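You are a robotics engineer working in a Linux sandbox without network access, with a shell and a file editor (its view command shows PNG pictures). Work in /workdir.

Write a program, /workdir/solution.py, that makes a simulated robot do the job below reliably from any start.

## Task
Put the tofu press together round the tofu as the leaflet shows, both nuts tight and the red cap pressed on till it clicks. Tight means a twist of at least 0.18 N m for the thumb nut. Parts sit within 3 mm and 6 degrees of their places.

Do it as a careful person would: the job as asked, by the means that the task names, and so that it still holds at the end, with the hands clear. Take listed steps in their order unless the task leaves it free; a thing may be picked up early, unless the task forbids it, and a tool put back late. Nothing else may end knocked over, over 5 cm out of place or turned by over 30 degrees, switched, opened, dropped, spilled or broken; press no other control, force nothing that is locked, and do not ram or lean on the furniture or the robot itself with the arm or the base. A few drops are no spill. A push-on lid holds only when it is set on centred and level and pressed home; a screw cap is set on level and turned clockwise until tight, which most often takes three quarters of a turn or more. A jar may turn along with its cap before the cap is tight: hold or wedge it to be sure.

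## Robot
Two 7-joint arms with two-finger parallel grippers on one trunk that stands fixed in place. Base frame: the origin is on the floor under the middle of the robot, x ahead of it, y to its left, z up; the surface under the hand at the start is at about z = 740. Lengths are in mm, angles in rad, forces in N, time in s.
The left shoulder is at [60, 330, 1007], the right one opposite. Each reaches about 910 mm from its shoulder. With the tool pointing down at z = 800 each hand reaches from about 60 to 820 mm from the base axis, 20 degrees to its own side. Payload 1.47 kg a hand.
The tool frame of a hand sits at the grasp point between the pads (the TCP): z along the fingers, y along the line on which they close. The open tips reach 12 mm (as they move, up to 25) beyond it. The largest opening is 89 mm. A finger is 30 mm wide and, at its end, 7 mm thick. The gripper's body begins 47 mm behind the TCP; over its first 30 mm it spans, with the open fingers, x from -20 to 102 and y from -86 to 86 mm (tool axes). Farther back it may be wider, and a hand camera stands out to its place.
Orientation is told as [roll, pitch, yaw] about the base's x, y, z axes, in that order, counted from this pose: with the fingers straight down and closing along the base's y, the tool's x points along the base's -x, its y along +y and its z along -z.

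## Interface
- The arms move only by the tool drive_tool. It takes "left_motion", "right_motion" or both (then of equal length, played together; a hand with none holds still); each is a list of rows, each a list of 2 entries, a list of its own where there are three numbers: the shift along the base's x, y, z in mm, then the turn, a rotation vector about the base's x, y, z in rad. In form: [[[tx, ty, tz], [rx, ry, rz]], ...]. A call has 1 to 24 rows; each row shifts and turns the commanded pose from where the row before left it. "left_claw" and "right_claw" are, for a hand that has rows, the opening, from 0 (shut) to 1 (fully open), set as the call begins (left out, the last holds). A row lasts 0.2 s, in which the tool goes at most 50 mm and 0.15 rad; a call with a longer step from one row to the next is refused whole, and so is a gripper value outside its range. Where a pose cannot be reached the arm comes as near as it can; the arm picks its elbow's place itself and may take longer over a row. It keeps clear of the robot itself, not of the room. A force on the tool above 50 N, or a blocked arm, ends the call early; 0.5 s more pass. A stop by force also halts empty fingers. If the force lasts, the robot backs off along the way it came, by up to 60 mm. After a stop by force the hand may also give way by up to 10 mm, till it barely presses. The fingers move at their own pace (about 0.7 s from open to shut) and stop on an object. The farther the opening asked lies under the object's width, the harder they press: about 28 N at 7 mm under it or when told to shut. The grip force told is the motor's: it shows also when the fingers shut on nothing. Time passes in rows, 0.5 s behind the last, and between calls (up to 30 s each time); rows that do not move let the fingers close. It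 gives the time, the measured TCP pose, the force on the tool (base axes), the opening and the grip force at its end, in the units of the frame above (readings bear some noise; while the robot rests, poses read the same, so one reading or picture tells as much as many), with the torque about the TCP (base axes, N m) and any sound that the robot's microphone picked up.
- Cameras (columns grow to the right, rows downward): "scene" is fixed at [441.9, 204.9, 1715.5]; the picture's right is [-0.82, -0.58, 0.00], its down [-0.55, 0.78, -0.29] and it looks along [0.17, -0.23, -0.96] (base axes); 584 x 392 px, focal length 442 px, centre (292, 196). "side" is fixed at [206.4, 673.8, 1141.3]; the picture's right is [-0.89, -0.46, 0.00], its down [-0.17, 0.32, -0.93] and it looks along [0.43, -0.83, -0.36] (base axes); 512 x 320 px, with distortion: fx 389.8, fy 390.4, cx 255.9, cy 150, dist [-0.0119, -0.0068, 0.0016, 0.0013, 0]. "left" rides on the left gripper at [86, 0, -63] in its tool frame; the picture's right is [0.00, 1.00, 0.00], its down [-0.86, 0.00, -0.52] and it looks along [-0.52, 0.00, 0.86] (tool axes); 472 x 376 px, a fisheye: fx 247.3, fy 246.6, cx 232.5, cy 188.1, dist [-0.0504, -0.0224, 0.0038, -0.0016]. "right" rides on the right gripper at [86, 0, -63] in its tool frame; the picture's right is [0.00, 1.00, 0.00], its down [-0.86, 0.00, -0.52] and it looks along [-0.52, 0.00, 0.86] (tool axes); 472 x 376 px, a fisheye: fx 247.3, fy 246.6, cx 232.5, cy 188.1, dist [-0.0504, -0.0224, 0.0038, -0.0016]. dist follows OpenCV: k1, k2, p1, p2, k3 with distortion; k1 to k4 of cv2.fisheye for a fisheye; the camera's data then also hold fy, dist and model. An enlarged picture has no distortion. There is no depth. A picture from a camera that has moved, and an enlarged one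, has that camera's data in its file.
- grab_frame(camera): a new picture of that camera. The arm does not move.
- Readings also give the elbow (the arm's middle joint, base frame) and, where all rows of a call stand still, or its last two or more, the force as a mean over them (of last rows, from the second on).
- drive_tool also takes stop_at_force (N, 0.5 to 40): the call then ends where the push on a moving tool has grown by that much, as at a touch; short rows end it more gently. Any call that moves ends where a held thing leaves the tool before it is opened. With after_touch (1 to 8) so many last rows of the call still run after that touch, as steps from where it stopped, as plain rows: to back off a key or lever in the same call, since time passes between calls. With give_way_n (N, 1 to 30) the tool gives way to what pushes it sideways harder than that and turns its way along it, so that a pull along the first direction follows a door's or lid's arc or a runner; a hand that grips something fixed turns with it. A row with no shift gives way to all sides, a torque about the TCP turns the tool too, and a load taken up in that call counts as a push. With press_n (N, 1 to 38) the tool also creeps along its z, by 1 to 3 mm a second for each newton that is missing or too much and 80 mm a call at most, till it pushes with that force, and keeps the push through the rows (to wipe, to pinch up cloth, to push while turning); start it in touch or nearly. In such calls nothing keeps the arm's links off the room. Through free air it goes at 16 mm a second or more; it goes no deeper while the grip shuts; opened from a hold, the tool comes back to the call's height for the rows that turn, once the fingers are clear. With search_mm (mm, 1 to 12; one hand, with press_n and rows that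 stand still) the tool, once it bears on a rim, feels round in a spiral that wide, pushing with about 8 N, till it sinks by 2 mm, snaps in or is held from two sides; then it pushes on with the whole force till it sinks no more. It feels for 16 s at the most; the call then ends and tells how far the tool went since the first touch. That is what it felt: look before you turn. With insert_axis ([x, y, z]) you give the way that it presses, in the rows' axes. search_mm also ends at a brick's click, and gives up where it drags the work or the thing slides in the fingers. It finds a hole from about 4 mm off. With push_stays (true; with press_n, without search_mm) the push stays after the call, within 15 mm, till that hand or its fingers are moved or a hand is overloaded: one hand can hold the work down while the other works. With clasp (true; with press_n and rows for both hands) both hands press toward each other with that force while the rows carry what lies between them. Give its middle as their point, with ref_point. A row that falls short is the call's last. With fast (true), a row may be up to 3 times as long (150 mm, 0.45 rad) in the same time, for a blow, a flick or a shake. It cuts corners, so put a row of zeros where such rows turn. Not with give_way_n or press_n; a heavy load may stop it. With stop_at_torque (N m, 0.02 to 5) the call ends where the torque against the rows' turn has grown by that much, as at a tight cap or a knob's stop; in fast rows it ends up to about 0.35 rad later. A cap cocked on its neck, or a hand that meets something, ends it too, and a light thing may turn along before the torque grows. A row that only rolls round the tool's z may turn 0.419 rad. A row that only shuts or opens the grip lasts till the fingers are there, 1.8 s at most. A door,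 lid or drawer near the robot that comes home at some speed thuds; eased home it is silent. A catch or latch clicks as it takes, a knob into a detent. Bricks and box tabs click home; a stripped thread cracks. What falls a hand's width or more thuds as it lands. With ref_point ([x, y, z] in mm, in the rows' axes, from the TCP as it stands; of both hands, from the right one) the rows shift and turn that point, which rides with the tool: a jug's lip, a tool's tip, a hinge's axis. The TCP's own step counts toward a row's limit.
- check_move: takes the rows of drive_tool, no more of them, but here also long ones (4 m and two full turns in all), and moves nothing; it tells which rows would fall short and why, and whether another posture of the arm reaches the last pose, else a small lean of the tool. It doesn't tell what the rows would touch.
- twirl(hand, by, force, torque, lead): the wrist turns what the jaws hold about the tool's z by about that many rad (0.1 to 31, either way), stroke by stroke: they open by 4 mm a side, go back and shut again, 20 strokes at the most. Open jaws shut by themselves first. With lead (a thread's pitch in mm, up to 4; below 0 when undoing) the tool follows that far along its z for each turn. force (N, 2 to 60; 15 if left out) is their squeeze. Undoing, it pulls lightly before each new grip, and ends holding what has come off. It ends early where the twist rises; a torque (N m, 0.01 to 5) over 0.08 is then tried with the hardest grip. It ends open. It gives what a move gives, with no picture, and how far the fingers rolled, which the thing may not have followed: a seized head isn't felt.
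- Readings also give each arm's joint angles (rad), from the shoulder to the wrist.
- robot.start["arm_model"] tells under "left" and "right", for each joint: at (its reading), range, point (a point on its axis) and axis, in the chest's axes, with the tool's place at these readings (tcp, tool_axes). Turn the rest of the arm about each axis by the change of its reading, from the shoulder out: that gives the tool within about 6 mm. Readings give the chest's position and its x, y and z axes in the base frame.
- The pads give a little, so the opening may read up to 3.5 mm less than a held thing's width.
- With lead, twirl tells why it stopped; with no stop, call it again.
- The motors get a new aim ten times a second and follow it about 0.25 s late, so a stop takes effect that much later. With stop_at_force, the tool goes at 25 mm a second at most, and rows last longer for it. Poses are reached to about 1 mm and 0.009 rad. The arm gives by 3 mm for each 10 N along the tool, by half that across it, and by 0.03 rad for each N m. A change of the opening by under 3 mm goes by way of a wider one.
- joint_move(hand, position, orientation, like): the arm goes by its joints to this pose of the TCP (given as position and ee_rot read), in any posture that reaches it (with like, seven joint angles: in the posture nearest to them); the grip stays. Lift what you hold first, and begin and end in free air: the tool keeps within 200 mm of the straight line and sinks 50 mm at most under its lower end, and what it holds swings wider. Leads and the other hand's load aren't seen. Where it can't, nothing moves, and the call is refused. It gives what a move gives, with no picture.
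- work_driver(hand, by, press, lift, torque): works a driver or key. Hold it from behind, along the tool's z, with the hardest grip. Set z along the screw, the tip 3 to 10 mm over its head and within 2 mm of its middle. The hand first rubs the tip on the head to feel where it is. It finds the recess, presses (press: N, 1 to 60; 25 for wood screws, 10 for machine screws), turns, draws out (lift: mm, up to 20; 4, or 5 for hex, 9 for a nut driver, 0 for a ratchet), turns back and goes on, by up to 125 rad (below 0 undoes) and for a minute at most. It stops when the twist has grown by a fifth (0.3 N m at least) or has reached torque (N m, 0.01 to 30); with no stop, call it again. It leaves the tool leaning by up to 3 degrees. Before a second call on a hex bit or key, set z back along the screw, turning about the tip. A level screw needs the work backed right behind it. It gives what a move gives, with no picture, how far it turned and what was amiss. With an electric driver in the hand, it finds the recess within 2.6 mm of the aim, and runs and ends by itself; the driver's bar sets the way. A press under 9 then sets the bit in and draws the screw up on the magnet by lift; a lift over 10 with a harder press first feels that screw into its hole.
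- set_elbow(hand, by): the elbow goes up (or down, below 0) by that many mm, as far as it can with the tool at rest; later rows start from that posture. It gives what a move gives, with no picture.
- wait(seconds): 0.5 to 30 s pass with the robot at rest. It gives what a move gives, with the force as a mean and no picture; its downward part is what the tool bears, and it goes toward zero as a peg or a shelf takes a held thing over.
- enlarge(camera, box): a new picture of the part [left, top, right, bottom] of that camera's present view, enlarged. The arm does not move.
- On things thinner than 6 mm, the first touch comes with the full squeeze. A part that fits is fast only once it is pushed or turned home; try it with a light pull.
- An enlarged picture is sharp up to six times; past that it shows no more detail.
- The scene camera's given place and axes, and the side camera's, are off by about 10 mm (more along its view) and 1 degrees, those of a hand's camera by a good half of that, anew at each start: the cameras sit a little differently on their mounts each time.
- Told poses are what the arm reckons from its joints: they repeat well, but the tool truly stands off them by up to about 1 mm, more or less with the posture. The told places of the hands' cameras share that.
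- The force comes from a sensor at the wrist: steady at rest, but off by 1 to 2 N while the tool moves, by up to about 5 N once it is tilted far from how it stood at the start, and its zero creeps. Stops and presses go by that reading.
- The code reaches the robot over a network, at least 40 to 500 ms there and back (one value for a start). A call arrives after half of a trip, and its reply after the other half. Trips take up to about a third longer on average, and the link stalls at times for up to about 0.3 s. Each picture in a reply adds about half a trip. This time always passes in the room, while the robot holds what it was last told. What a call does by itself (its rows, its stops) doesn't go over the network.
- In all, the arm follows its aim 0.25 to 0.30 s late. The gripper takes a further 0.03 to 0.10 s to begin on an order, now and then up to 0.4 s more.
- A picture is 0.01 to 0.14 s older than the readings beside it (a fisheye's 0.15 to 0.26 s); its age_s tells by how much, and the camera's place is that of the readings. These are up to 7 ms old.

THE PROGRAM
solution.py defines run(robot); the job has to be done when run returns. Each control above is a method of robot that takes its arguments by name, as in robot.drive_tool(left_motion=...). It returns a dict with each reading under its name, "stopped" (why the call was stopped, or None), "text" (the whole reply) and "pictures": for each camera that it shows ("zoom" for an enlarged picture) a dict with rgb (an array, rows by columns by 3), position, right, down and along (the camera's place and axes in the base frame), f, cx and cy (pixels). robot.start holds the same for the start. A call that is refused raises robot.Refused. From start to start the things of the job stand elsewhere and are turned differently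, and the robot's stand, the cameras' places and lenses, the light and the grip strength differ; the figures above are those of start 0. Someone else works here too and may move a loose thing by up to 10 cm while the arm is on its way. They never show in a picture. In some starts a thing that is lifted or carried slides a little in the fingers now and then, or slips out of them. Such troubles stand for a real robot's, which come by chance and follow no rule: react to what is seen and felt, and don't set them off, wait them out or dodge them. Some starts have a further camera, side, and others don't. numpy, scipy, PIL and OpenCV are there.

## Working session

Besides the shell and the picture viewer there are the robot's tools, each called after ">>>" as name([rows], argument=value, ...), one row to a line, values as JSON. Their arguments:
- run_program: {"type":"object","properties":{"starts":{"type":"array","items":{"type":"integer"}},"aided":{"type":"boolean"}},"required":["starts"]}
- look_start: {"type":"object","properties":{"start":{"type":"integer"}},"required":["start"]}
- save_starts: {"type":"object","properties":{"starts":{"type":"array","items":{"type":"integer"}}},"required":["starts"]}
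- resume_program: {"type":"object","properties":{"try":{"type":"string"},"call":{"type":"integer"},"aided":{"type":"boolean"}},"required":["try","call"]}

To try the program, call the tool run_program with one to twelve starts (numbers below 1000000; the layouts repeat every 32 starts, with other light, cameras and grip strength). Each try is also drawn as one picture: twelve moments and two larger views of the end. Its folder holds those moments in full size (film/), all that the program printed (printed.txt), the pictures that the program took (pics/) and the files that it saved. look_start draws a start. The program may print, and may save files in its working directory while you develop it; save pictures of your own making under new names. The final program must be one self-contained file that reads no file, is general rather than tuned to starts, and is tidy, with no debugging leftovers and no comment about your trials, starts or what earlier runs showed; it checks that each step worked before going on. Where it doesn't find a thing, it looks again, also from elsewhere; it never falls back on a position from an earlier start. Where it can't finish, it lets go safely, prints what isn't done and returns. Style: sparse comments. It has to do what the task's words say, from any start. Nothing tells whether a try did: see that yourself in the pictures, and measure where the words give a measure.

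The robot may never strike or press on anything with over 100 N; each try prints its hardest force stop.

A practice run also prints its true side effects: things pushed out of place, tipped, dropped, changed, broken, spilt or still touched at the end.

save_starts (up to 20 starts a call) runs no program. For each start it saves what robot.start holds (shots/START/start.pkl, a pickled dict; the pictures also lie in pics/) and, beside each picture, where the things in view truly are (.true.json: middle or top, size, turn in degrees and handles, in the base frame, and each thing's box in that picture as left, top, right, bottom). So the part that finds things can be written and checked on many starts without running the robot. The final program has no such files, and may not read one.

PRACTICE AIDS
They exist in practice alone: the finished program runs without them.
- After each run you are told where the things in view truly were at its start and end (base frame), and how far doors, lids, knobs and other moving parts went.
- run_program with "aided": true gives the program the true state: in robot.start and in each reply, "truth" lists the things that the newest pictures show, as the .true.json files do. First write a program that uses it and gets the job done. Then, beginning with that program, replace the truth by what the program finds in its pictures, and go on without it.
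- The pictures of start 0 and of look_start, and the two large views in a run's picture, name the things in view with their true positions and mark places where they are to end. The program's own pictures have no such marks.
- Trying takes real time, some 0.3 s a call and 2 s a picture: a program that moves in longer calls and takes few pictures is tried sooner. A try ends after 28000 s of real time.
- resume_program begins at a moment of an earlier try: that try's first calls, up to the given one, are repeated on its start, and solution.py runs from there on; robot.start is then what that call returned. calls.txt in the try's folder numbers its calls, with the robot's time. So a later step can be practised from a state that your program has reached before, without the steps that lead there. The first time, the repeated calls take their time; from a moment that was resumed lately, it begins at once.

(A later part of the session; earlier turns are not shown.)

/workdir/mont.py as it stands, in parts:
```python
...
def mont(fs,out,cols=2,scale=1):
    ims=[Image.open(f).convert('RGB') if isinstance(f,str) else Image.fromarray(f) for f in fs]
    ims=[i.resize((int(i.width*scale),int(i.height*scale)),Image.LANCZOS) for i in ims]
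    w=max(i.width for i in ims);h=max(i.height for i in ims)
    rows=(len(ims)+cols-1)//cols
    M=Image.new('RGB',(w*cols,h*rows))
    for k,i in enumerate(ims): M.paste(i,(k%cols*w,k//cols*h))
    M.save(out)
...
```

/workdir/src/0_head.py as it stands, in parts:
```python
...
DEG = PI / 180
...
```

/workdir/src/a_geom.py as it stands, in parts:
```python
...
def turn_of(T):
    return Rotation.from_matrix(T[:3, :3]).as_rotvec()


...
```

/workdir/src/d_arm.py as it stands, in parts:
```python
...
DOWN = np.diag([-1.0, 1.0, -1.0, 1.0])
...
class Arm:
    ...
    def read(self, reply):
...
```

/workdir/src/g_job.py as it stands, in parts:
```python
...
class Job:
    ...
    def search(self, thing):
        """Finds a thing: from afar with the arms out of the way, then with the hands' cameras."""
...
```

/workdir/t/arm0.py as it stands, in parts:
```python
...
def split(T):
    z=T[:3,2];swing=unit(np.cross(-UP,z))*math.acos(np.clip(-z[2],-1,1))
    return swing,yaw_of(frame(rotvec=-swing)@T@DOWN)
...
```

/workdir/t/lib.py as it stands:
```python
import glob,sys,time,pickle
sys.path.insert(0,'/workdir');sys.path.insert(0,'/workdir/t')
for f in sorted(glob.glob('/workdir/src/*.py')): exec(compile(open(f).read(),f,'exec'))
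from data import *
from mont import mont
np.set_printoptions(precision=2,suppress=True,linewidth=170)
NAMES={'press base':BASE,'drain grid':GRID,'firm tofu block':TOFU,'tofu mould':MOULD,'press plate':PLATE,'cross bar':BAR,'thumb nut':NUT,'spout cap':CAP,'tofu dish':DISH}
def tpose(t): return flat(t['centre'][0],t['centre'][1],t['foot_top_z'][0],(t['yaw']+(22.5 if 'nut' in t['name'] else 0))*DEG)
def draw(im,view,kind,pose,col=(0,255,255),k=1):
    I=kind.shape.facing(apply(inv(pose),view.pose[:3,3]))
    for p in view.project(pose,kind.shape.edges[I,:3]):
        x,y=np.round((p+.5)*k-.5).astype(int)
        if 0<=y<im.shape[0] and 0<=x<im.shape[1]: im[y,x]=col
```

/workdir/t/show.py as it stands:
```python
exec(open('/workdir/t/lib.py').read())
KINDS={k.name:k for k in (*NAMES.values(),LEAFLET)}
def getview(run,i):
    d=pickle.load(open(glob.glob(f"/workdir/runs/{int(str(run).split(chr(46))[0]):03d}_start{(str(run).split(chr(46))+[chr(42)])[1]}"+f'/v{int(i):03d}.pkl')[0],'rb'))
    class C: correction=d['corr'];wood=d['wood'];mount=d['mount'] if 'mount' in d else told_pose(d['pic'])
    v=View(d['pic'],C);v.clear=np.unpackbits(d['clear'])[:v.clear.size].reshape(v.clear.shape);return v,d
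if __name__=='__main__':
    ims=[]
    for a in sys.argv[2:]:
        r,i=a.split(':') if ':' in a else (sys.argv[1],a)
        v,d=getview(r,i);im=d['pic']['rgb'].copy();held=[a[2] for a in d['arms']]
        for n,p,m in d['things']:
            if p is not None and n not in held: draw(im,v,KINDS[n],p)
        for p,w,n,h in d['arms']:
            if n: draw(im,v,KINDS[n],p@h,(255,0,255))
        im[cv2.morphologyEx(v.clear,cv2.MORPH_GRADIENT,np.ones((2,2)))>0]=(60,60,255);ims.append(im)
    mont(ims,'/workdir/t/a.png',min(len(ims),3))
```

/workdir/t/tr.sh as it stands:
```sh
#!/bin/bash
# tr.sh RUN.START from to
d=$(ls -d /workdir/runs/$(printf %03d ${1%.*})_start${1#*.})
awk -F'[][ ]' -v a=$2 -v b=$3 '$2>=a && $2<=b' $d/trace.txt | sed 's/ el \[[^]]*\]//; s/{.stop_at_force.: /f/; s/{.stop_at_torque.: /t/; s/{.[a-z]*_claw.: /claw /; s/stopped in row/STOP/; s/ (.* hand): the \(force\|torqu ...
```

>>> run_program(starts=[1,2,3,4,8,9,10,11,12,13,14,15], aided=true)

```text
start 1: the program ran to its end; ended at 701 s after 372 calls; force stops 0; side effects: none; picture: runs/018_start1/film.png
truly, at the start (base frame, mm): press base middle [639.0, 96.0, 807.0], turned 94.0 degrees; drain grid middle [563.0, 379.0, 748.0], turned 118.0 degrees; firm tofu block middle [498.0, 210.0, 758.0], turned -93.0 degrees; tofu mould middle [659.0, -266.0, 769.0], turned -5.0 degrees; press plate middle [563.0, -132.0, 757.0], turned 23.0 degrees; cross bar middle [799.0, 290.0, 748.0], turned -98.0 degrees; thumb nut middle [516.0, 92.0, 749.0], turned 166.0 degrees; thumb nut middle [425.0, 7.0, 749.0], turned 28.0 degrees; spout cap middle [806.0, -1.0, 750.0], turned 56.0 degrees; tofu dish middle [695.0, 310.0, 745.0], turned -90.0 degrees
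truly, at the end (base frame, mm): press base middle [639.0, 96.0, 807.0], turned 93.0 degrees; drain grid middle [631.0, 96.0, 772.0], turned 93.0 degrees; firm tofu block middle [632.0, 96.0, 798.0], turned -87.0 degrees; tofu mould middle [631.0, 95.0, 799.0], turned 93.0 degrees; press plate middle [630.0, 96.0, 833.0], turned 93.0 degrees; cross bar middle [632.0, 95.0, 859.0], turned -87.0 degrees; thumb nut middle [626.0, 183.0, 876.0], turned 174.0 degrees; thumb nut middle [636.0, 7.0, 876.0], turned 174.0 degrees; spout cap middle [684.0, 148.0, 780.0], turned 104.0 degrees
Setback: the right hand was stopped: stopped in row 18 (right hand): the arm was blocked.
The press is put together.
calls 372 pictures 94 sim 701 real 1254 cpu 95

start 2: the program ran to its end; ended at 577 s after 340 calls; force stops 0; side effects: none; picture: runs/018_start2/film.png
truly, at the start (base frame, mm): press base middle [685.0, 96.0, 807.0], turned -90.0 degrees; drain grid middle [507.0, 45.0, 748.0], turned -90.0 degrees; firm tofu block middle [733.0, 458.0, 758.0], turned 158.0 degrees; tofu mould middle [706.0, -197.0, 769.0], turned -97.0 degrees; press plate middle [720.0, -319.0, 757.0], turned -180.0 degrees; cross bar middle [803.0, 109.0, 748.0], turned -99.0 degrees; thumb nut middle [416.0, 297.0, 749.0], turned 107.0 degrees; thumb nut middle [707.0, -80.0, 749.0], turned 140.0 degrees; spout cap middle [373.0, -111.0, 750.0], turned -90.0 degrees
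truly, at the end (base frame, mm): press base middle [669.0, 93.0, 807.0], turned -99.0 degrees; drain grid middle [677.0, 92.0, 772.0], turned -98.0 degrees; firm tofu block middle [676.0, 92.0, 798.0], turned 82.0 degrees; tofu mould middle [676.0, 93.0, 799.0], turned -98.0 degrees; press plate middle [675.0, 92.0, 833.0], turned -98.0 degrees; cross bar middle [677.0, 93.0, 859.0], turned -99.0 degrees; thumb nut middle [690.0, 179.0, 876.0], turned -109.0 degrees; thumb nut middle [664.0, 5.0, 876.0], turned 117.0 degrees; spout cap middle [614.0, 51.0, 780.0], turned -56.0 degrees
The press is put together.
calls 340 pictures 85 sim 577 real 1069 cpu 91

start 3: the program ran to its end; ended at 435 s after 247 calls; force stops 0; side effects: none; picture: runs/018_start3/film.png
truly, at the start (base frame, mm): press base middle [522.0, -9.0, 807.0], turned -135.0 degrees; drain grid middle [424.0, 209.0, 748.0], turned -157.0 degrees; firm tofu block middle [624.0, 371.0, 758.0], turned 154.0 degrees; tofu mould middle [415.0, -279.0, 769.0], turned -118.0 degrees; press plate middle [773.0, 56.0, 757.0], turned 174.0 degrees; cross bar middle [711.0, -147.0, 748.0], turned -77.0 degrees; thumb nut middle [489.0, 296.0, 749.0], turned -15.0 degrees; thumb nut middle [900.0, -193.0, 749.0], turned 81.0 degrees; spout cap middle [599.0, -222.0, 750.0], turned -145.0 degrees; tofu dish middle [695.0, 210.0, 745.0], turned -90.0 degrees
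truly, at the end (base frame, mm): press base middle [522.0, -9.0, 807.0], turned -135.0 degrees; drain grid middle [528.0, -15.0, 772.0], turned -134.0 degrees; firm tofu block middle [528.0, -14.0, 798.0], turned 46.0 degrees; tofu mould middle [529.0, -14.0, 799.0], turned -135.0 degrees; press plate middle [528.0, -15.0, 833.0], turned -135.0 degrees; cross bar middle [528.0, -15.0, 859.0], turned -135.0 degrees; thumb nut middle [489.0, 296.0, 749.0], turned -15.0 degrees; thumb nut middle [900.0, -193.0, 749.0], turned 81.0 degrees; spout cap middle [453.0, -11.0, 780.0], turned -102.0 degrees
Setback: the mould has slipped out of the right hand.
Setback: no hand gets at the nut.
Setback: no hand gets at the nut.
Setback: no hand gets at the nut.
Setback: no hand gets at the nut.
Setback: no hand gets at the nut.
Setback: no hand gets at the nut.
Not in place: nut, nut.
calls 247 pictures 93 sim 431 real 763 cpu 81

start 4: the program ran to its end; ended at 1140 s after 534 calls; force stops 0; side effects: none; picture: runs/018_start4/film.png
truly, at the start (base frame, mm): press base middle [709.0, -22.0, 807.0], turned -11.0 degrees; drain grid middle [383.0, 212.0, 748.0], turned -138.0 degrees; firm tofu block middle [659.0, 255.0, 762.0], turned -89.0 degrees; tofu mould middle [386.0, -160.0, 769.0], turned -173.0 degrees; press plate middle [669.0, -324.0, 757.0], turned 114.0 degrees; cross bar middle [476.0, 15.0, 748.0], turned -146.0 degrees; thumb nut middle [761.0, 174.0, 749.0], turned 176.0 degrees; thumb nut middle [803.0, -206.0, 749.0], turned 101.0 degrees; spout cap middle [569.0, -306.0, 750.0], turned 116.0 degrees
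truly, at the end (base frame, mm): press base middle [578.0, 16.0, 807.0], turned -11.0 degrees; drain grid middle [580.0, 23.0, 772.0], turned 169.0 degrees; firm tofu block middle [581.0, 24.0, 798.0], turned 169.0 degrees; tofu mould middle [581.0, 23.0, 799.0], turned 169.0 degrees; press plate middle [581.0, 24.0, 833.0], turned 169.0 degrees; cross bar middle [432.0, 33.0, 748.0], turned -117.0 degrees; thumb nut middle [761.0, 174.0, 749.0], turned 176.0 degrees; thumb nut middle [803.0, -206.0, 749.0], turned 101.0 degrees; spout cap middle [618.0, -41.0, 780.0], turned 156.0 degrees
Setback: the bar is not to be seen.
Setback: the bar is not to be seen.
Setback: the bar is not to be seen.
Setback: the bar is not to be seen.
Setback: the bar is not to be seen.
Setback: the bar is not to be seen.
Not in place: bar, nut, nut.
calls 534 pictures 222 sim 1140 real 1570 cpu 78

start 8: the program ran to its end; ended at 540 s after 335 calls; force stops 0; side effects: none; picture: runs/018_start8/film.png
truly, at the start (base frame, mm): press base middle [501.0, 19.0, 807.0], turned 176.0 degrees; drain grid middle [591.0, 260.0, 748.0], turned 175.0 degrees; firm tofu block middle [744.0, 142.0, 762.0], turned -116.0 degrees; tofu mould middle [539.0, -143.0, 769.0], turned 153.0 degrees; press plate middle [650.0, -374.0, 757.0], turned 141.0 degrees; cross bar middle [799.0, -68.0, 748.0], turned 94.0 degrees; thumb nut middle [575.0, 367.0, 749.0], turned 51.0 degrees; thumb nut middle [657.0, -229.0, 749.0], turned -135.0 degrees; spout cap middle [773.0, -241.0, 750.0], turned -86.0 degrees; tofu dish middle [744.0, 142.0, 745.0], turned -113.0 degrees
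truly, at the end (base frame, mm): press base middle [501.0, 19.0, 807.0], turned 175.0 degrees; drain grid middle [500.0, 11.0, 772.0], turned 176.0 degrees; firm tofu block middle [500.0, 11.0, 798.0], turned 176.0 degrees; tofu mould middle [500.0, 11.0, 799.0], turned 176.0 degrees; press plate middle [500.0, 12.0, 833.0], turned 176.0 degrees; cross bar middle [500.0, 12.0, 859.0], turned 175.0 degrees; thumb nut middle [412.0, 18.0, 876.0], turned 21.0 degrees; thumb nut middle [588.0, 4.0, 876.0], turned -152.0 degrees; spout cap middle [455.0, 71.0, 780.0], turned -138.0 degrees
The press is put together.
calls 335 pictures 82 sim 540 real 1030 cpu 56

start 9: the program ran to its end; ended at 480 s after 260 calls; force stops 0; side effects: tp bar is still touched; picture: runs/018_start9/film.png
truly, at the start (base frame, mm): press base middle [603.0, 49.0, 807.0], turned 24.0 degrees; drain grid middle [483.0, 343.0, 748.0], turned 121.0 degrees; firm tofu block middle [676.0, 467.0, 758.0], turned -46.0 degrees; tofu mould middle [427.0, -145.0, 769.0], turned 170.0 degrees; press plate middle [711.0, -171.0, 757.0], turned -170.0 degrees; cross bar middle [803.0, 52.0, 748.0], turned 90.0 degrees; thumb nut middle [601.0, 337.0, 749.0], turned -34.0 degrees; thumb nut middle [652.0, -385.0, 749.0], turned -14.0 degrees; spout cap middle [479.0, -234.0, 750.0], turned 111.0 degrees; tofu dish middle [695.0, 310.0, 745.0], turned -90.0 degrees
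truly, at the end (base frame, mm): press base middle [603.0, 49.0, 807.0], turned 24.0 degrees; drain grid middle [600.0, 56.0, 772.0], turned 25.0 degrees; firm tofu block middle [601.0, 57.0, 798.0], turned -156.0 degrees; tofu mould middle [600.0, 56.0, 799.0], turned -156.0 degrees; press plate middle [599.0, 57.0, 833.0], turned -156.0 degrees; cross bar middle [595.0, 52.0, 1063.0], turned 24.0 degrees; thumb nut middle [601.0, 337.0, 749.0], turned -34.0 degrees; thumb nut middle [652.0, -385.0, 749.0], turned -14.0 degrees; spout cap middle [669.0, 25.0, 780.0], turned 119.0 degrees; tofu dish middle [695.0, 310.0, 745.0], turned -90.0 degrees; leaflet middle [963.0, -26.0, 873.0], turned -91.0 degrees
Setback: the bar does not go down onto its seat.
Setback: there is no free place for the bar.
Setback: there is no free place for the bar.
Setback: there is no free place for the bar.
Setback: there is no free place for the bar.
Setback: there is no free place for the bar.
Not in place: bar, nut, nut.
calls 260 pictures 82 sim 480 real 856 cpu 109

start 10: the program ran to its end; ended at 529 s after 323 calls; force stops 0; side effects: tp bar is still touched; picture: runs/018_start10/film.png
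truly, at the start (base frame, mm): press base middle [601.0, 8.0, 807.0], turned -154.0 degrees; drain grid middle [451.0, 186.0, 748.0], turned -35.0 degrees; firm tofu block middle [837.0, 232.0, 758.0], turned -109.0 degrees; tofu mould middle [600.0, -222.0, 769.0], turned -116.0 degrees; press plate middle [766.0, -283.0, 757.0], turned 172.0 degrees; cross bar middle [802.0, -23.0, 748.0], turned -101.0 degrees; thumb nut middle [604.0, 300.0, 749.0], turned -45.0 degrees; thumb nut middle [609.0, -401.0, 749.0], turned 5.0 degrees; spout cap middle [765.0, -429.0, 750.0], turned -1.0 degrees
truly, at the end (base frame, mm): press base middle [601.0, 8.0, 807.0], turned -154.0 degrees; drain grid middle [605.0, 1.0, 772.0], turned -154.0 degrees; firm tofu block middle [604.0, 0.0, 798.0], turned -154.0 degrees; tofu mould middle [605.0, 1.0, 799.0], turned -154.0 degrees; press plate middle [606.0, 2.0, 833.0], turned -154.0 degrees; cross bar middle [601.0, -3.0, 1026.0], turned -155.0 degrees; thumb nut middle [604.0, 300.0, 749.0], turned -45.0 degrees; thumb nut middle [609.0, -401.0, 749.0], turned 5.0 degrees; spout cap middle [535.0, 29.0, 780.0], turned -21.0 degrees; tofu dish middle [745.0, 210.0, 745.0], turned -90.0 degrees
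Setback: the tofu has slipped out of the left hand.
Setback: the bar does not go down onto its seat.
Setback: there is no free place for the bar.
Setback: there is no free place for the bar.
Setback: there is no free place for the bar.
Setback: there is no free place for the bar.
Setback: there is no free place for the bar.
Not in place: bar, nut, nut.
calls 323 pictures 103 sim 528 real 905 cpu 94

start 11: the program ran to its end; ended at 543 s after 329 calls; force stops 0; side effects: none; picture: runs/018_start11/film.png
truly, at the start (base frame, mm): press base middle [639.0, 77.0, 807.0], turned -85.0 degrees; drain grid middle [480.0, 324.0, 748.0], turned 137.0 degrees; firm tofu block middle [491.0, 183.0, 758.0], turned 69.0 degrees; tofu mould middle [732.0, -247.0, 769.0], turned -167.0 degrees; press plate middle [547.0, -316.0, 757.0], turned 47.0 degrees; cross bar middle [761.0, 68.0, 748.0], turned -94.0 degrees; thumb nut middle [595.0, 267.0, 749.0], turned 85.0 degrees; thumb nut middle [501.0, -146.0, 749.0], turned 59.0 degrees; spout cap middle [640.0, -128.0, 750.0], turned -35.0 degrees; tofu dish middle [695.0, 310.0, 745.0], turned -90.0 degrees
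truly, at the end (base frame, mm): press base middle [638.0, 76.0, 807.0], turned -85.0 degrees; drain grid middle [646.0, 77.0, 772.0], turned 95.0 degrees; firm tofu block middle [645.0, 77.0, 798.0], turned 95.0 degrees; tofu mould middle [646.0, 77.0, 799.0], turned -85.0 degrees; press plate middle [645.0, 77.0, 833.0], turned 94.0 degrees; cross bar middle [646.0, 77.0, 859.0], turned -84.0 degrees; thumb nut middle [638.0, 165.0, 876.0], turned -84.0 degrees; thumb nut middle [654.0, -11.0, 876.0], turned 84.0 degrees; spout cap middle [595.0, 22.0, 780.0], turned 21.0 degrees
The press is put together.
calls 329 pictures 82 sim 543 real 1039 cpu 79

start 12: the program ran to its end; ended at 618 s after 314 calls; force stops 0; side effects: none; picture: runs/018_start12/film.png
truly, at the start (base frame, mm): press base middle [615.0, -10.0, 807.0], turned -93.0 degrees; drain grid middle [397.0, 172.0, 748.0], turned -161.0 degrees; firm tofu block middle [597.0, 232.0, 758.0], turned -91.0 degrees; tofu mould middle [756.0, -310.0, 769.0], turned -93.0 degrees; press plate middle [668.0, -236.0, 757.0], turned -79.0 degrees; cross bar middle [764.0, -14.0, 748.0], turned -82.0 degrees; thumb nut middle [490.0, 38.0, 749.0], turned 174.0 degrees; thumb nut middle [525.0, -206.0, 749.0], turned 87.0 degrees; spout cap middle [780.0, -206.0, 750.0], turned -140.0 degrees; tofu dish middle [695.0, 210.0, 745.0], turned -90.0 degrees
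truly, at the end (base frame, mm): press base middle [616.0, -10.0, 807.0], turned -92.0 degrees; drain grid middle [624.0, -10.0, 772.0], turned -92.0 degrees; firm tofu block middle [624.0, -10.0, 798.0], turned -92.0 degrees; tofu mould middle [624.0, -10.0, 799.0], turned -92.0 degrees; press plate middle [624.0, -11.0, 833.0], turned -92.0 degrees; cross bar middle [624.0, -11.0, 859.0], turned -92.0 degrees; thumb nut middle [628.0, 78.0, 876.0], turned -10.0 degrees; thumb nut middle [620.0, -98.0, 876.0], turned -59.0 degrees; spout cap middle [566.0, -58.0, 780.0], turned -60.0 degrees
The press is put together.
calls 314 pictures 80 sim 617 real 1137 cpu 72

start 13: the program ran to its end; ended at 590 s after 364 calls; force stops 0; side effects: none; picture: runs/018_start13/film.png
truly, at the start (base frame, mm): press base middle [707.0, -112.0, 807.0], turned -82.0 degrees; drain grid middle [526.0, 210.0, 748.0], turned -163.0 degrees; firm tofu block middle [567.0, 99.0, 758.0], turned 109.0 degrees; tofu mould middle [714.0, -543.0, 769.0], turned 156.0 degrees; press plate middle [500.0, -43.0, 757.0], turned 98.0 degrees; cross bar middle [838.0, -101.0, 748.0], turned -92.0 degrees; thumb nut middle [658.0, 267.0, 749.0], turned -60.0 degrees; thumb nut middle [457.0, -301.0, 749.0], turned -134.0 degrees; spout cap middle [770.0, -299.0, 750.0], turned -171.0 degrees; tofu dish middle [745.0, 160.0, 745.0], turned -90.0 degrees
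truly, at the end (base frame, mm): press base middle [693.0, -132.0, 807.0], turned -78.0 degrees; drain grid middle [701.0, -131.0, 772.0], turned 102.0 degrees; firm tofu block middle [700.0, -131.0, 798.0], turned 102.0 degrees; tofu mould middle [700.0, -130.0, 799.0], turned -78.0 degrees; press plate middle [699.0, -130.0, 833.0], turned 102.0 degrees; cross bar middle [701.0, -131.0, 859.0], turned -78.0 degrees; thumb nut middle [683.0, -44.0, 876.0], turned 138.0 degrees; thumb nut middle [719.0, -217.0, 876.0], turned -137.0 degrees; spout cap middle [657.0, -191.0, 780.0], turned -111.0 degrees
The press is put together.
calls 364 pictures 91 sim 590 real 1094 cpu 80

start 14: the program ran to its end; ended at 1868 s after 1033 calls; force stops 0; side effects: tp nut1 is still touched; picture: runs/018_start14/film.png
truly, at the start (base frame, mm): press base middle [705.0, -111.0, 807.0], turned 44.0 degrees; drain grid middle [535.0, 190.0, 748.0], turned 28.0 degrees; firm tofu block middle [678.0, 338.0, 762.0], turned -90.0 degrees; tofu mould middle [487.0, -257.0, 769.0], turned 100.0 degrees; press plate middle [421.0, -100.0, 757.0], turned -83.0 degrees; cross bar middle [793.0, 153.0, 748.0], turned -76.0 degrees; thumb nut middle [506.0, 312.0, 749.0], turned -52.0 degrees; thumb nut middle [711.0, -359.0, 749.0], turned -115.0 degrees; spout cap middle [799.0, -295.0, 750.0], turned -50.0 degrees; tofu dish middle [686.0, 330.0, 745.0], turned -87.0 degrees
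truly, at the end (base frame, mm): press base middle [647.0, -140.0, 807.0], turned 57.0 degrees; drain grid middle [641.0, -135.0, 772.0], turned 57.0 degrees; firm tofu block middle [640.0, -135.0, 798.0], turned -123.0 degrees; tofu mould middle [641.0, -134.0, 799.0], turned 57.0 degrees; press plate middle [641.0, -135.0, 833.0], turned -123.0 degrees; cross bar middle [640.0, -135.0, 859.0], turned -122.0 degrees; thumb nut middle [532.0, 28.0, 870.0], turned 6.0 degrees; thumb nut middle [593.0, -209.0, 876.0], turned -44.0 degrees; spout cap middle [715.0, -123.0, 780.0], turned 5.0 degrees; tofu dish middle [686.0, 330.0, 745.0], turned -87.0 degrees; leaflet middle [962.0, 58.0, 873.0], turned -92.0 degrees
Setback: the nut has slipped out of the left hand.
Setback: no hand can bring the nut to its place.
Setback: no hand can bring the nut to its place.
Setback: there is no free place for the nut.
Setback: there is no free place for the nut.
Setback: there is no free place for the nut.
Not in place: nut.
calls 1033 pictures 358 sim 1867 real 2757 cpu 146

start 15: the program ran to its end; ended at 757 s after 408 calls; force stops 0; side effects: none; picture: runs/018_start15/film.png
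truly, at the start (base frame, mm): press base middle [499.0, -93.0, 807.0], turned -31.0 degrees; drain grid middle [585.0, 156.0, 748.0], turned -17.0 degrees; firm tofu block middle [439.0, 248.0, 758.0], turned -144.0 degrees; tofu mould middle [826.0, -487.0, 769.0], turned -158.0 degrees; press plate middle [744.0, -127.0, 757.0], turned -129.0 degrees; cross bar middle [850.0, 61.0, 748.0], turned 82.0 degrees; thumb nut middle [712.0, 402.0, 749.0], turned 127.0 degrees; thumb nut middle [497.0, -289.0, 749.0], turned 154.0 degrees; spout cap middle [646.0, -480.0, 750.0], turned 60.0 degrees
truly, at the end (base frame, mm): press base middle [499.0, -93.0, 807.0], turned -31.0 degrees; drain grid middle [504.0, -87.0, 772.0], turned -32.0 degrees; firm tofu block middle [505.0, -87.0, 798.0], turned -31.0 degrees; tofu mould middle [503.0, -86.0, 799.0], turned -32.0 degrees; press plate middle [503.0, -86.0, 833.0], turned 148.0 degrees; cross bar middle [504.0, -86.0, 859.0], turned 148.0 degrees; thumb nut middle [428.0, -40.0, 876.0], turned -131.0 degrees; thumb nut middle [578.0, -132.0, 876.0], turned 139.0 degrees; spout cap middle [517.0, -160.0, 780.0], turned 76.0 degrees
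Setback: the plate has slipped out of the right hand.
Setback: the bar has shifted in the fingers.
The press is put together.
calls 408 pictures 110 sim 757 real 1288 cpu 81
```

```bash
cd /workdir; grep -v "look\|leaflet\|dish" runs/018_start1/trace.txt | grep -B12 -A8 "SETBACK" | cut -c1-330; echo ----------; grep -v "look\|leaflet\|dish" runs/018_start3/trace.txt | grep -m1 -B12 -A8 "SETBACK no hand" | cut -c1-250;  grep "fit nut" runs/018_start3/trace.txt | cut -c1-200
```

```text
[179 343s]   . r 3 [  0.    0.6 -17. ]  [631.8, 94.1, 874.3] F [-0.2, -0.2, -0.6] M 0.02 w 60.0 27.0 j7 -2.138 el [ 0.16  1.08  1.03  1.08 -1.03  1.28] 
[180 344s]   . r 2 [ 0.2  0.2 -1.8]  [632.0, 93.8, 873.2] F [-0.1, -0.2, -0.8] M 0.02 w 60.0 27.0 j7 -2.136 el [ 0.16  1.08  1.03  1.08 -1.04  1.28] 
[181 348s]   . r 14 [  0.    0.  -20.4] {'stop_at_force': 3} [632.0, 94.8, 856.5] F [0.1, -0.2, 1.6] M 0.03 w 60.0 27.2 j7 -2.128 el [ 0.16  1.1   1.01  1.09 -1.04  1.25] stopped in row 14 (right hand): the force on 
[182 349s]   . r 1 [0. 0. 0.] {'right_claw': 72.0} [631.9, 94.7, 856.5] F [-0.2, -0.1, 0.1] M 0.03 w 72.0 0.2 j7 -2.128 el [ 0.16  1.1   1.01  1.09 -1.04  1.25] 
[183 351s]   . r 5 [ 0.  0. 65.]  [631.5, 94.7, 921.2] F [-0.2, 0.0, -0.2] M 0.01 w 72.0 0.1 j7 -2.185 el [ 0.2   1.03  1.03  0.99 -0.98  1.36] 
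[183 351s] -- verify right plate real 611 cpu 72
[184 351s]    moved press plate [630.  95. 833.] 94.0 0
[184 351s]    fit base 0.93 [640.   94.7 740. ] 93.4 [-0. -0.] d [0.4 0.1 0. ] err [ 1.  -1.3  0.5] -0.6 tilt 0/0
[184 351s]    fit plate 0.90 [630.9  94.1 815.8] 93.6 [-0. -0.] d [-1.1 -0.1 -0.2] err [ 0.9 -0.9 -0.2] -0.4 tilt 0/0
[185 351s] == mount bar real 617 cpu 73
[185 351s] -- take bar real 617 cpu 74
[186 357s]   . r 22 [-331.6 -494.7   85.8]  [357.2, -314.8, 923.6] F [-0.2, 0.0, -0.5] M 0.02 w 72.0 0.2 j7 -1.374 el [-2.04  0.99  2.24  2.65 -0.76  1.3 ] stopped in row 18 (right hand): the arm was b the right forearm leant on something, up to 40 N hardest press of base, trunk or arm so far: 38 N stops so far: 1
[186 357s] !! SETBACK the right hand was stopped: stopped in row 18 (right hand): the arm was blocked
[186 357s] -- clear_hands real 624 cpu 74
[187 361s]   . r 12 [-57.3 -85.2  83.4]  [299.8, -400.1, 1007.5] F [-0.5, -0.3, -0.1] M 0.01 w 72.0 0.0 j7 -0.756 el [-2.47  1.07  2.52  2.54 -0.53  1.58]  the right forearm leant on something, up to 19 N hardest press of base, trunk or arm so far: 38 N stops so far: 1
[188 365s]   . r joint_move [0. 0. 0.]  [299.9, -400.0, 1007.3] F [0.1, -0.3, -0.3] M 0.01 w 72.0 0.1 j7 -1.127 el [ 0.12 -0.85 -0.29  2.58 -0.22  1.41]  hardest press of base, trunk or arm so far: 38 N stops so far: 1
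[189 365s] == mount bar real 634 cpu 75
[189 365s] -- check_stack real 634 cpu 75
[190 368s]   . l 1 [0. 0. 0.] {'left_claw': 88.9} [300.8, 399.8, 1006.6] F [-0.8, -0.3, -0.2] M 0.0 w 88.8 0.1 j7 2.302 el [ 0.11 -0.85 -0.28  2.58 -0.22  1.4 ]  hardest press of base, trunk or arm so far: 38 N stops so far: 1
[191 372s]   . l 18 [ 327.3 -266.9  -66.6]  [627.9, 133.1, 939.9] F [-1.0, -0.4, 0.1] M -0.01 w 88.8 0.0 j7 2.183 el [ 0.41  0.47 -0.1   1.5   0.05  1.18]  hardest press of base, trunk or arm so far: 38 N stops so far: 1
[193 376s]   . l 16 [ 49.9 -25.    0.1]  [678.6, 108.0, 940.0] F [-0.8, -0.2, 0.0] M 0.0 w 88.8 0.0 j7 0.731 el [ 0.26  0.72  0.14  1.1  -0.1   1.33]  hardest press of base, trunk or arm so far: 38 N stops so far: 1
----------
[234 417s]   . r 22 [  0.    0.  -32.1] {'stop_at_force': 3} [528.0, -14.8, 877.7] F [-0.2, -0.6, 0.3] M 0.02 w 26.0 22.4 j7 -0.213 el [ 0.66  0.41 -0.07  1.77  0.03  0.97] stopped in row 22 (right hand): the force on 
[235 418s]   . r 1 [0. 0. 0.] {'right_claw': 38.0} [527.9, -14.9, 877.7] F [0.0, 0.0, -0.2] M 0.01 w 38.0 0.1 j7 -0.213 el [ 0.66  0.4  -0.07  1.77  0.03  0.97] 
[236 419s]   . r 5 [ 0.  0. 65.]  [527.9, -15.0, 942.9] F [-0.2, -0.4, -0.3] M -0.01 w 38.0 0.1 j7 -0.208 el [ 0.65  0.34 -0.07  1.68  0.02  1.13] 
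[236 419s] -- verify right bar real 734 cpu 76
[237 419s]    moved cross bar [528. -15. 859.] -135.0 0
[237 419s]    fit base 0.99 [521.6  -9.8 740.2] -134.8 [0.1 0. ] d [-0.  -0.2  0.1] err [-0.3 -0.8  0.7] 0.2 tilt 0/0
[237 419s]    fit bar 1.00 [527.9 -15.  851.1] -135.0 [0.1 0. ] d [ 0.6  0.4 -0.1] err [-0.   0.   0.1] -0.0 tilt 0/0
[238 419s] == mount nut real 736 cpu 76
[238 419s] -- take nut real 737 cpu 77
[239 419s] chose right tilt 50 cost 1.09 open 38 relay
[240 425s]   . r 17 [ 339.1 -188.   -94.8]  [867.3, -203.8, 847.5] F [0.3, 0.0, 0.2] M 0.0 w 38.0 0.1 j7 -0.384 el [ 0.09  1.    0.13  1.31  0.25 -0.03] 
[241 425s]    fit nut 0.89 [ 899.8 -193.2  740. ] 15.0 [-0.  0.] d [ 0.5  2.  -0. ] err [-0.2 -0.2 -0. ] 1.5 tilt 0/0
[241 425s] !! SETBACK no hand gets at the nut
[241 425s] -- clear_hands real 744 cpu 77
[242 431s]   . r 23 [-567.4 -196.3  159.4]  [300.8, -400.2, 1007.6] F [0.1, -0.3, -0.2] M 0.0 w 38.0 0.0 j7 -0.288 el [-0.13 -0.81 -0.11  2.58 -0.08  1.38] 
[243 431s] == mount nut real 752 cpu 78
[243 431s] -- make_room nut real 752 cpu 78
[243 431s] !! SETBACK no hand gets at the nut
[243 431s] -- clear_hands real 752 cpu 78
[244 431s] == mount nut real 755 cpu 79
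[244 431s] -- make_room nut real 755 cpu 79
[27 40s]    fit nut 0.99 [ 897.2 -195.2  744. ] 13.4 [0.1 0.1] d [-4.   0.3  4. ] err [-2.8 -2.1  4. ] -0.1 tilt 0/0
[28 40s]    fit nut 0.95 [488.2 294.4 741.6] 7.3 [0.  0.1] d [-0.6 -1.4  1.6] err [-0.8 -1.6  1.6] -0.2 tilt 0/0
[68 142s]    fit nut 0.79 [486.9 295.8 740. ] 7.6 [-0. -0.] d [-1.6  0.8  0. ] err [-2.1 -0.2  0. ] 0.1 tilt 0/0
[241 425s]    fit nut 0.89 [ 899.8 -193.2  740. ] 15.0 [-0.  0.] d [ 0.5  2.  -0. ] err [-0.2 -0.2 -0. ] 1.5 tilt 0/0
```

```bash
cd /workdir; n=$(grep "insert" runs/018_start9/trace.txt | tail -1 | awk -F'[][ ]' '{print $2}'); t/tr.sh 18.9 $((n-8)) $((n+48)) | grep -v "fit nut"
```

```text
[188 364s] chose left tilt 0 cost 0.00 open 44 
[189 367s]   . l 4 [ -1.1   0.2 -52.8]  [594.8, -95.8, 790.3] F [-0.1, -0.4, 0.0] M 0.0 w 43.5 0.1 j7 1.236 
[190 368s]   . l 2 [ 0.4  0.1 -2.2]  [595.8, -96.1, 788.3] F [0.1, -0.3, 0.3] M 0.01 w 43.5 0.0 j7 1.243 
[191 368s]    fit bar 0.94 [596.6 -95.2 740.2] 27.9 [-0. -0.] d [0.9 0.4 0.1] err [1.6 1.8 0.2] -0.1 tilt 0/0
[192 371s]   . l 7 [  0.8   0.9 -20.2] f4} [596.3, -95.3, 767.6] F [-0.4, -0.2, -0.2] M 0.02 w 43.5 0.1 j7 1.243 
[193 372s]   . l 1 [0. 0. 0.] claw 19.0} [596.3, -95.2, 767.6] F [-0.2, 0.4, 0.8] M -0.01 w 25.9 27.7 j7 1.243 
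[194 374s]   . l 6 [ 0.  0. 25.] f8} [596.6, -94.8, 792.7] F [0.0, -0.3, -0.5] M 0.01 w 25.9 27.4 j7 1.237 
[195 374s]    moved cross bar [595. -96. 773.] 28.0 0
[195 374s]    fit bar 1.00 [595.1 -94.7 765.1] 28.4 [-0.2 -0.3] d [-1.7 -0.1 -0.2] err [0.1 1.2 0.1] 0.4 tilt 0/0
[196 374s] -- insert left real 649 cpu 83
[197 379s]   . l 11 [  4.2 152.8 132.7]  [601.3, 57.7, 925.5] F [-0.1, -0.6, -0.3] M 0.0 w 25.9 27.1 j7 0.956 
[198 379s]    moved cross bar [600.  57. 906.] 24.0 0
[198 379s]    fit bar 0.92 [601.1  59.1 898.2] 24.4 [ 0.4 -0.2] d [1.5 1.3 0.3] err [1.1 2.  0.2] 0.4 tilt 0/0
[198 379s]    fit base 1.00 [603.4  50.3 739.7] 24.2 [0. 0.] d [ 0.9 -0.4 -0.1] err [0.4 1.3 0.2] 0.2 tilt 0/0
[199 381s]   . l 3 [ -1.2  -1.4 -13.5]  [599.0, 56.2, 912.3] F [0.1, -0.3, -0.8] M 0.0 w 25.9 27.5 j7 0.963 
[200 382s]   . l 2 [ 0.6  0.1 -2.1]  [600.5, 56.8, 910.2] F [0.0, -0.2, -0.7] M 0.02 w 25.9 26.9 j7 0.962 
[201 384s]   . l 2 [-0.1 -0.2 -2.1]  [600.6, 56.6, 907.6] F [0.0, -0.4, -0.6] M 0.01 w 25.9 27.7 j7 0.962 
[202 385s]   . l 2 [-0.1 -0.1 -1.9]  [600.0, 56.6, 905.6] F [0.1, -0.2, -0.4] M 0.01 w 25.9 27.6 j7 0.962 
[203 388s]   . l 22 [  0.    0.  -31.6] f3} [600.5, 56.9, 892.9] F [0.7, 0.4, -0.9] M -0.03 w 25.9 27.6 j7 0.963 STOP 11
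[204 389s]   . l 4 [ 0.   0.  32.1]  [599.7, 55.9, 926.2] F [-0.1, -0.2, -0.8] M 0.0 w 25.9 27.4 j7 0.96 
[205 391s]   . l 5 [ 0.4  0.4 -1.2]  [600.1, 57.2, 924.8] F [0.1, -0.2, -0.6] M 0.01 w 25.9 27.2 j7 0.949 
[206 391s]    fit bar 0.89 [600.3  58.5 898.6] 24.0 [-0.6 -0.2] d [0.2 0.1 1.1] err [1.2 2.5 1.6] -0.0 tilt 1/0
[206 391s]    fit base 1.00 [602.8  49.9 739.7] 24.2 [-0.  0.] d [-0.6 -0.4  0. ] err [-0.2  0.9  0.2] 0.2 tilt 0/0
[207 393s]   . l 3 [ -0.5  -1.2 -13.9]  [599.4, 55.0, 910.7] F [-0.2, -0.4, -0.4] M 0.01 w 25.9 27.3 j7 0.953 
[208 394s]   . l 2 [ 0.1  0.5 -1.9]  [599.9, 56.2, 909.3] F [0.0, -0.6, -0.5] M 0.01 w 25.9 27.3 j7 0.951 
[209 395s]   . l 2 [-0.1 -0.1 -2.1]  [600.2, 56.1, 906.8] F [0.2, -0.3, -0.6] M 0.02 w 25.9 27.2 j7 0.951 
[210 396s]   . l 2 [-0.1 -0.  -2. ]  [600.2, 56.1, 904.4] F [0.0, -0.1, -0.7] M 0.02 w 25.9 26.9 j7 0.953 
[211 398s]   . l 22 [  0.    0.  -31.5] f3} [600.8, 56.6, 900.8] F [1.9, 0.2, -0.9] M -0.01 w 25.9 27.5 j7 0.958 STOP 6
[212 400s]   . l 3 [ 0.   0.  23.1]  [599.6, 56.0, 924.4] F [0.0, -0.3, -0.5] M 0.01 w 25.9 27.5 j7 0.948 
[213 402s]   . l 5 [ 0.7  0.3 -0.5]  [600.4, 56.1, 924.1] F [0.2, -0.4, -0.6] M 0.01 w 25.9 27.4 j7 0.956 
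[214 402s]    fit bar 0.89 [600.6  57.4 899. ] 24.8 [-0.7 -0.3] d [0.2 0.1 1.1] err [1.5 2.4 2. ] 0.8 tilt 1/1
[214 402s]    fit base 1.00 [603.1  50.1 739.7] 24.2 [-0.  0.] d [ 0.3  0.2 -0. ] err [0.1 1.1 0.2] 0.2 tilt 0/0
[215 403s]   . l 3 [  0.3   0.5 -14.4]  [601.2, 56.5, 910.1] F [0.1, 0.0, -0.6] M 0.01 w 25.9 26.9 j7 0.934 
[216 405s]   . l 2 [-0.3  0.  -2.2]  [600.1, 57.1, 907.9] F [-0.2, -0.4, -0.7] M 0.02 w 25.9 27.4 j7 0.934 
[217 406s]   . l 2 [ 0.2 -0.2 -2.1]  [600.9, 56.6, 905.5] F [0.1, -0.3, -0.6] M 0.0 w 25.9 27.9 j7 0.934 
[218 407s]   . l 2 [-0.1 -0.  -1.9]  [601.0, 56.6, 903.5] F [-0.3, -0.4, -0.7] M 0.01 w 25.9 27.0 j7 0.942 
[219 409s]   . l 22 [  0.    0.  -31.8] f3} [601.3, 56.9, 897.4] F [0.4, 0.6, -0.9] M 0.06 w 25.9 27.5 j7 0.944 STOP 7
[220 410s]   . l 3 [ 0.   0.  25.3]  [599.9, 56.1, 923.6] F [-0.1, -0.3, -0.5] M 0.01 w 25.9 27.9 j7 0.941 
[221 412s]   . l 5 [-0.7 -0.2 -0.9]  [600.0, 56.2, 922.0] F [-0.1, -0.2, -0.3] M 0.01 w 25.9 27.2 j7 0.932 
[222 412s]    moved cross bar [598.  55. 903.] 24.0 2
[222 412s]    fit bar 0.88 [599.6  57.7 897.1] 23.9 [0.3 0.1] d [-0.3  0.3  0.2] err [1.6 2.7 2.1] -0.1 tilt 0/2
[222 412s]    fit base 1.00 [602.3  49.8 739.8] 24.2 [-0.  0.] d [-0.8 -0.3  0.1] err [-0.7  0.9  0.3] 0.2 tilt 0/0
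[223 414s]   . l 3 [ -1.4  -0.9 -12.3]  [597.9, 55.4, 910.0] F [-0.5, -0.2, -0.8] M 0.01 w 25.9 27.5 j7 0.951 
[224 415s]   . l 2 [ 0.4 -0.  -2.2]  [599.0, 55.0, 908.1] F [-0.1, -0.5, -0.5] M 0.0 w 25.9 27.2 j7 0.951 
[225 417s]   . l 2 [-0.1  0.1 -2.1]  [598.9, 55.0, 905.6] F [-0.2, -0.4, -0.4] M 0.01 w 25.9 28.0 j7 0.951 
[226 418s]   . l 2 [-0.1  0.1 -2. ]  [598.0, 55.5, 904.1] F [-0.2, -0.4, -0.4] M 0.01 w 25.9 27.5 j7 0.951 
[227 419s]   . l 22 [  0.    0.  -32.4] f3} [599.3, 55.6, 903.2] F [-0.6, -0.4, 1.4] M 0.04 w 25.9 27.3 j7 0.946 STOP 4
[228 421s]   . l 3 [ 0.   0.  19.5]  [598.8, 55.7, 923.1] F [-0.4, -0.2, -0.6] M 0.0 w 25.9 27.2 j7 0.941 
[229 422s]   . l 5 [ 0.2  0.7 -0.4]  [599.0, 56.4, 922.8] F [-0.5, -0.2, -0.4] M 0.01 w 25.9 27.7 j7 0.939 
[230 422s]    fit bar 0.91 [601.4  58.9 897.3] 24.0 [0.4 0.1] d [ 2.8  1.  -0.6] err [4.5 4.  2.3] -0.0 tilt 0/1
[230 422s]    fit base 1.00 [602.9  50.  739.8] 24.2 [-0.  0.] d [ 0.6  0.1 -0. ] err [-0.1  1.   0.3] 0.2 tilt 0/0
[231 424s]   . l 3 [ -2.3  -1.  -12.6]  [596.3, 55.4, 909.9] F [-0.3, -0.2, -0.6] M 0.01 w 25.9 27.2 j7 0.953 
[232 426s]   . l 2 [ 0.2 -0.  -1.8]  [597.2, 55.1, 908.2] F [-0.4, -0.2, -0.8] M 0.0 w 25.9 27.5 j7 0.949 
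[233 427s]   . l 2 [-0.2  0.1 -2. ]  [596.3, 55.9, 906.1] F [0.1, -0.2, -0.5] M 0.01 w 25.9 27.3 j7 0.949 
[234 428s]   . l 2 [ 0.1 -0.1 -2. ]  [596.6, 55.6, 903.6] F [-0.2, -0.2, -0.5] M 0.01 w 25.9 27.0 j7 0.949 
[235 430s]   . l 21 [  0.    0.  -31.4] f3} [596.8, 55.5, 902.4] F [-0.3, -0.5, -0.2] M 0.02 w 25.9 26.9 j7 0.955 STOP 4
[236 431s]   . l 3 [ 0.   0.  20.8]  [596.5, 54.9, 923.5] F [0.1, -0.3, -0.5] M 0.01 w 25.9 27.4 j7 0.953 
[237 433s]   . l 5 [ 0.8 -1.  -0.3]  [597.5, 54.5, 923.3] F [-0.2, -0.3, -0.5] M 0.01 w 25.9 27.1 j7 0.953 
[238 433s]    fit bar 0.89 [600.7  57.7 898.4] 24.4 [-0.1 -0.2] d [0.6 0.5 0.6] err [4.7 3.6 2.4] 0.4 tilt 0/0
[238 433s]    fit base 1.00 [602.6  49.9 739.8] 24.2 [-0.  0.] d [-0.3 -0.  -0. ] err [-0.4  1.   0.3] 0.2 tilt 0/0
[239 435s]   . l 3 [ -1.   -1.  -13.7]  [596.2, 53.7, 909.7] F [0.2, -0.6, -0.4] M 0.01 w 25.9 27.5 j7 0.941 
[240 436s]   . l 2 [ 0.2 -0.1 -2. ]  [596.4, 53.6, 907.6] F [-0.2, -0.2, -0.9] M 0.02 w 25.9 27.5 j7 0.941 
[241 437s]   . l 2 [ 0. -0. -2.]  [596.4, 53.2, 905.5] F [-0.1, -0.3, -0.6] M 0.0 w 25.9 27.7 j7 0.951 
[242 438s]   . l 2 [ 0.   0.1 -2. ]  [596.8, 53.3, 903.3] F [-0.1, -0.6, -0.6] M 0.0 w 25.9 27.2 j7 0.951 
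[243 440s]   . l 22 [  0.    0.  -31.7] f3} [597.2, 53.2, 902.0] F [-0.3, -0.1, -0.4] M 0.02 w 25.9 28.0 j7 0.956 STOP 4
[244 441s]   . l 3 [ 0.   0.  20.6]  [596.5, 53.3, 923.0] F [0.0, -0.2, -0.7] M 0.01 w 25.9 27.2 j7 0.948 
[244 441s] !! SETBACK the bar does not go down onto its seat
[244 441s] -- clear_hands real 768 cpu 84
```

```bash
cd /workdir; grep -n "look left" runs/018_start9/trace.txt | tail -9; n=$(grep "insert" runs/018_start10/trace.txt | tail -1 | awk -F'[][ ]' '{print $2}'); t/tr.sh 18.10 $((n-8)) $((n+48)) | grep  "fit bar\|fit base\|STOP"; cat mont.py
```

```text
322:[187 364s] look left v065
329:[191 368s] look left v066
334:[195 374s] look left v067
341:[198 379s] look left v069
352:[206 391s] look left v070
362:[214 402s] look left v071
372:[222 412s] look left v072
383:[230 422s] look left v073
393:[238 433s] look left v074
[254 422s]    fit bar 1.00 [532.4 128.9 740. ] 19.6 [-0. -0.] d [-0.1  0.   0. ] err [1.4 0.9 0. ] -0.4 tilt 0/0
[258 428s]    fit bar 1.00 [531.  128.8 765.2] 19.6 [-0.3 -0.2] d [-0.7  0.1 -0.2] err [-0.   0.8  0.2] -0.4 tilt 0/0
[261 433s]    fit bar 0.95 [607.4   1.4 901.5] 25.8 [-1.2 -0.8] d [2.3 1.6 3.4] err [2.2 2.3 3.5] 0.8 tilt 1/0
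[261 433s]    fit base 1.00 [601.1   8.  739.7] -154.3 [-0.  -0.1] d [-0.4  1.   0.1] err [ 0.  -0.1  0.2] -0.3 tilt 0/0
[266 439s]   . r 22 [  0.    0.  -32.4] f3} [604.7, 0.5, 900.9] F [2.1, 1.3, 0.2] M 0.07 w 25.9 16.6 j7 -0.18 STOP 4
[269 442s]    fit bar 0.94 [603.6   0.7 897. ] 25.5 [-1.5 -0.8] d [-0.7 -0.4 -0.1] err [1.3 1.6 3. ] 0.5 tilt 2/0
[269 442s]    fit base 1.00 [601.7   8.3 739.7] -154.3 [-0.  -0.1] d [ 0.7  0.3 -0. ] err [0.7 0.2 0.2] -0.3 tilt 0/0
[274 448s]   . r 22 [  0.    0.  -31.8] f3} [606.4, 1.6, 899.4] F [0.6, 0.1, -1.0] M 0.02 w 25.9 16.0 j7 -0.162 STOP 5
[277 451s]    fit bar 0.92 [606.1   2.  898. ] 25.6 [-0.4  0.2] d [0.5 0.1 0.2] err [2.  2.1 3. ] 0.6 tilt 0/2
[277 451s]    fit base 1.00 [601.8   8.2 739.6] -154.3 [-0.  -0.1] d [ 0.  -0.1 -0.1] err [0.7 0.1 0.1] -0.3 tilt 0/0
[282 461s]   . r 22 [  0.    0.  -32.3] f3} [606.6, 1.1, 877.4] F [0.3, -0.2, 0.3] M 0.0 w 25.9 16.6 j7 -0.169 STOP 20
[285 464s]    fit bar 0.94 [604.5   1.  897.9] 25.3 [-0.9 -0.4] d [ 0.3 -0.  -0. ] err [2.4 1.9 2.9] 0.3 tilt 1/1
[285 464s]    fit base 1.00 [601.1   8.  739.7] -154.4 [-0.  -0.1] d [-0.7 -0.3  0.1] err [ 0.1 -0.1  0.2] -0.4 tilt 0/0
[290 470s]   . r 22 [  0.    0.  -32.7] f3} [604.6, 0.6, 901.6] F [0.8, 0.4, -0.8] M 0.02 w 25.9 16.6 j7 -0.148 STOP 4
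[293 473s]    fit bar 0.95 [604.1   1.5 896.5] 25.5 [-0.3 -0.2] d [-0.  -0.2 -0.9] err [2.1 1.5 1.5] 0.5 tilt 0/1
[293 473s]    fit base 1.00 [601.4   8.2 739.7] -154.4 [-0.1 -0.1] d [ 0.3  0.2 -0. ] err [0.4 0.  0.2] -0.4 tilt 0/0
[298 480s]   . r 22 [  0.    0.  -32.4] f3} [606.2, 2.3, 898.5] F [1.8, 0.9, -1.8] M 0.03 w 25.9 16.3 j7 -0.134 STOP 6
[301 483s]    fit bar 0.95 [605.    0.2 898.2] 25.7 [-0.3 -0.3] d [0.  0.1 0.8] err [2.  2.2 2.2] 0.7 tilt 0/1
[301 483s]    fit base 1.00 [601.6   8.1 739.7] -154.4 [-0.1 -0.1] d [ 0.2 -0.1 -0. ] err [ 0.5 -0.1  0.2] -0.4 tilt 0/0
[306 489s]   . r 22 [  0.    0.  -32.4] f3} [606.6, 1.2, 899.2] F [3.5, 2.7, 0.4] M -0.03 w 25.9 17.5 j7 -0.134 STOP 5
import sys
from PIL import Image
def mont(fs,out,cols=2,scale=1):
    ims=[Image.open(f).convert('RGB') if isinstance(f,str) else Image.fromarray(f) for f in fs]
    ims=[i.resize((int(i.width*scale),int(i.height*scale)),Image.LANCZOS) for i in ims]
    w=max(i.width for i in ims);h=max(i.height for i in ims)
    rows=(len(ims)+cols-1)//cols
    M=Image.new('RGB',(w*cols,h*rows))
    for k,i in enumerate(ims): M.paste(i,(k%cols*w,k//cols*h))
    M.save(out)
if __name__=='__main__':
    mont(sys.argv[4:],sys.argv[1],int(sys.argv[2]),float(sys.argv[3]))
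```

```bash
cd /workdir; grep "look right" runs/018_start10/trace.txt | grep "^.2[56]"; python3 - <<'E'
exec(open('/workdir/t/show.py').read().split("if __name__")[0])
import re
ims=[]
L=open('runs/018_start10/trace.txt').read()
ids=[re.search(r'\[%d \d+s\] look right v(\d+)'%n,L)[1] for n in (258,261)]
for r,i in (('18.9',67),('18.9',69),('18.10',ids[0]),('18.10',ids[1])):
    v,d=getview(r,i);ims.append(d['pic']['rgb'].copy())
for r,i in (('18.9',67),('18.9',69),('18.10',ids[0]),('18.10',ids[1])):
    v,d=getview(r,i);im=d['pic']['rgb'].copy()
    for p,w,n,h in d['arms']:
        if n: draw(im,v,KINDS[n],p@h,(255,0,255));print(h[:3,3],turn_of(h@DOWN)/DEG)
    im[cv2.morphologyEx(v.clear,cv2.MORPH_GRADIENT,np.ones((2,2)))>0]=(60,60,255);ims.append(im)
mont(ims,'t/a.png',4)
E
```

```text
[250 419s] look right v086
[254 422s] look right v087
[258 428s] look right v088
[261 433s] look right v090
[269 442s] look right v091
[ 0.18  0.   27.37] [   0.25   -0.   -179.58]
[-1.37 -0.75 27.57] [  0.23  -0.31 179.93]
[-0.27  0.   27.2 ] [  -0.39   -0.   -179.76]
[-0.92 -0.38 27.37] [  -0.88    0.17 -179.82]
```

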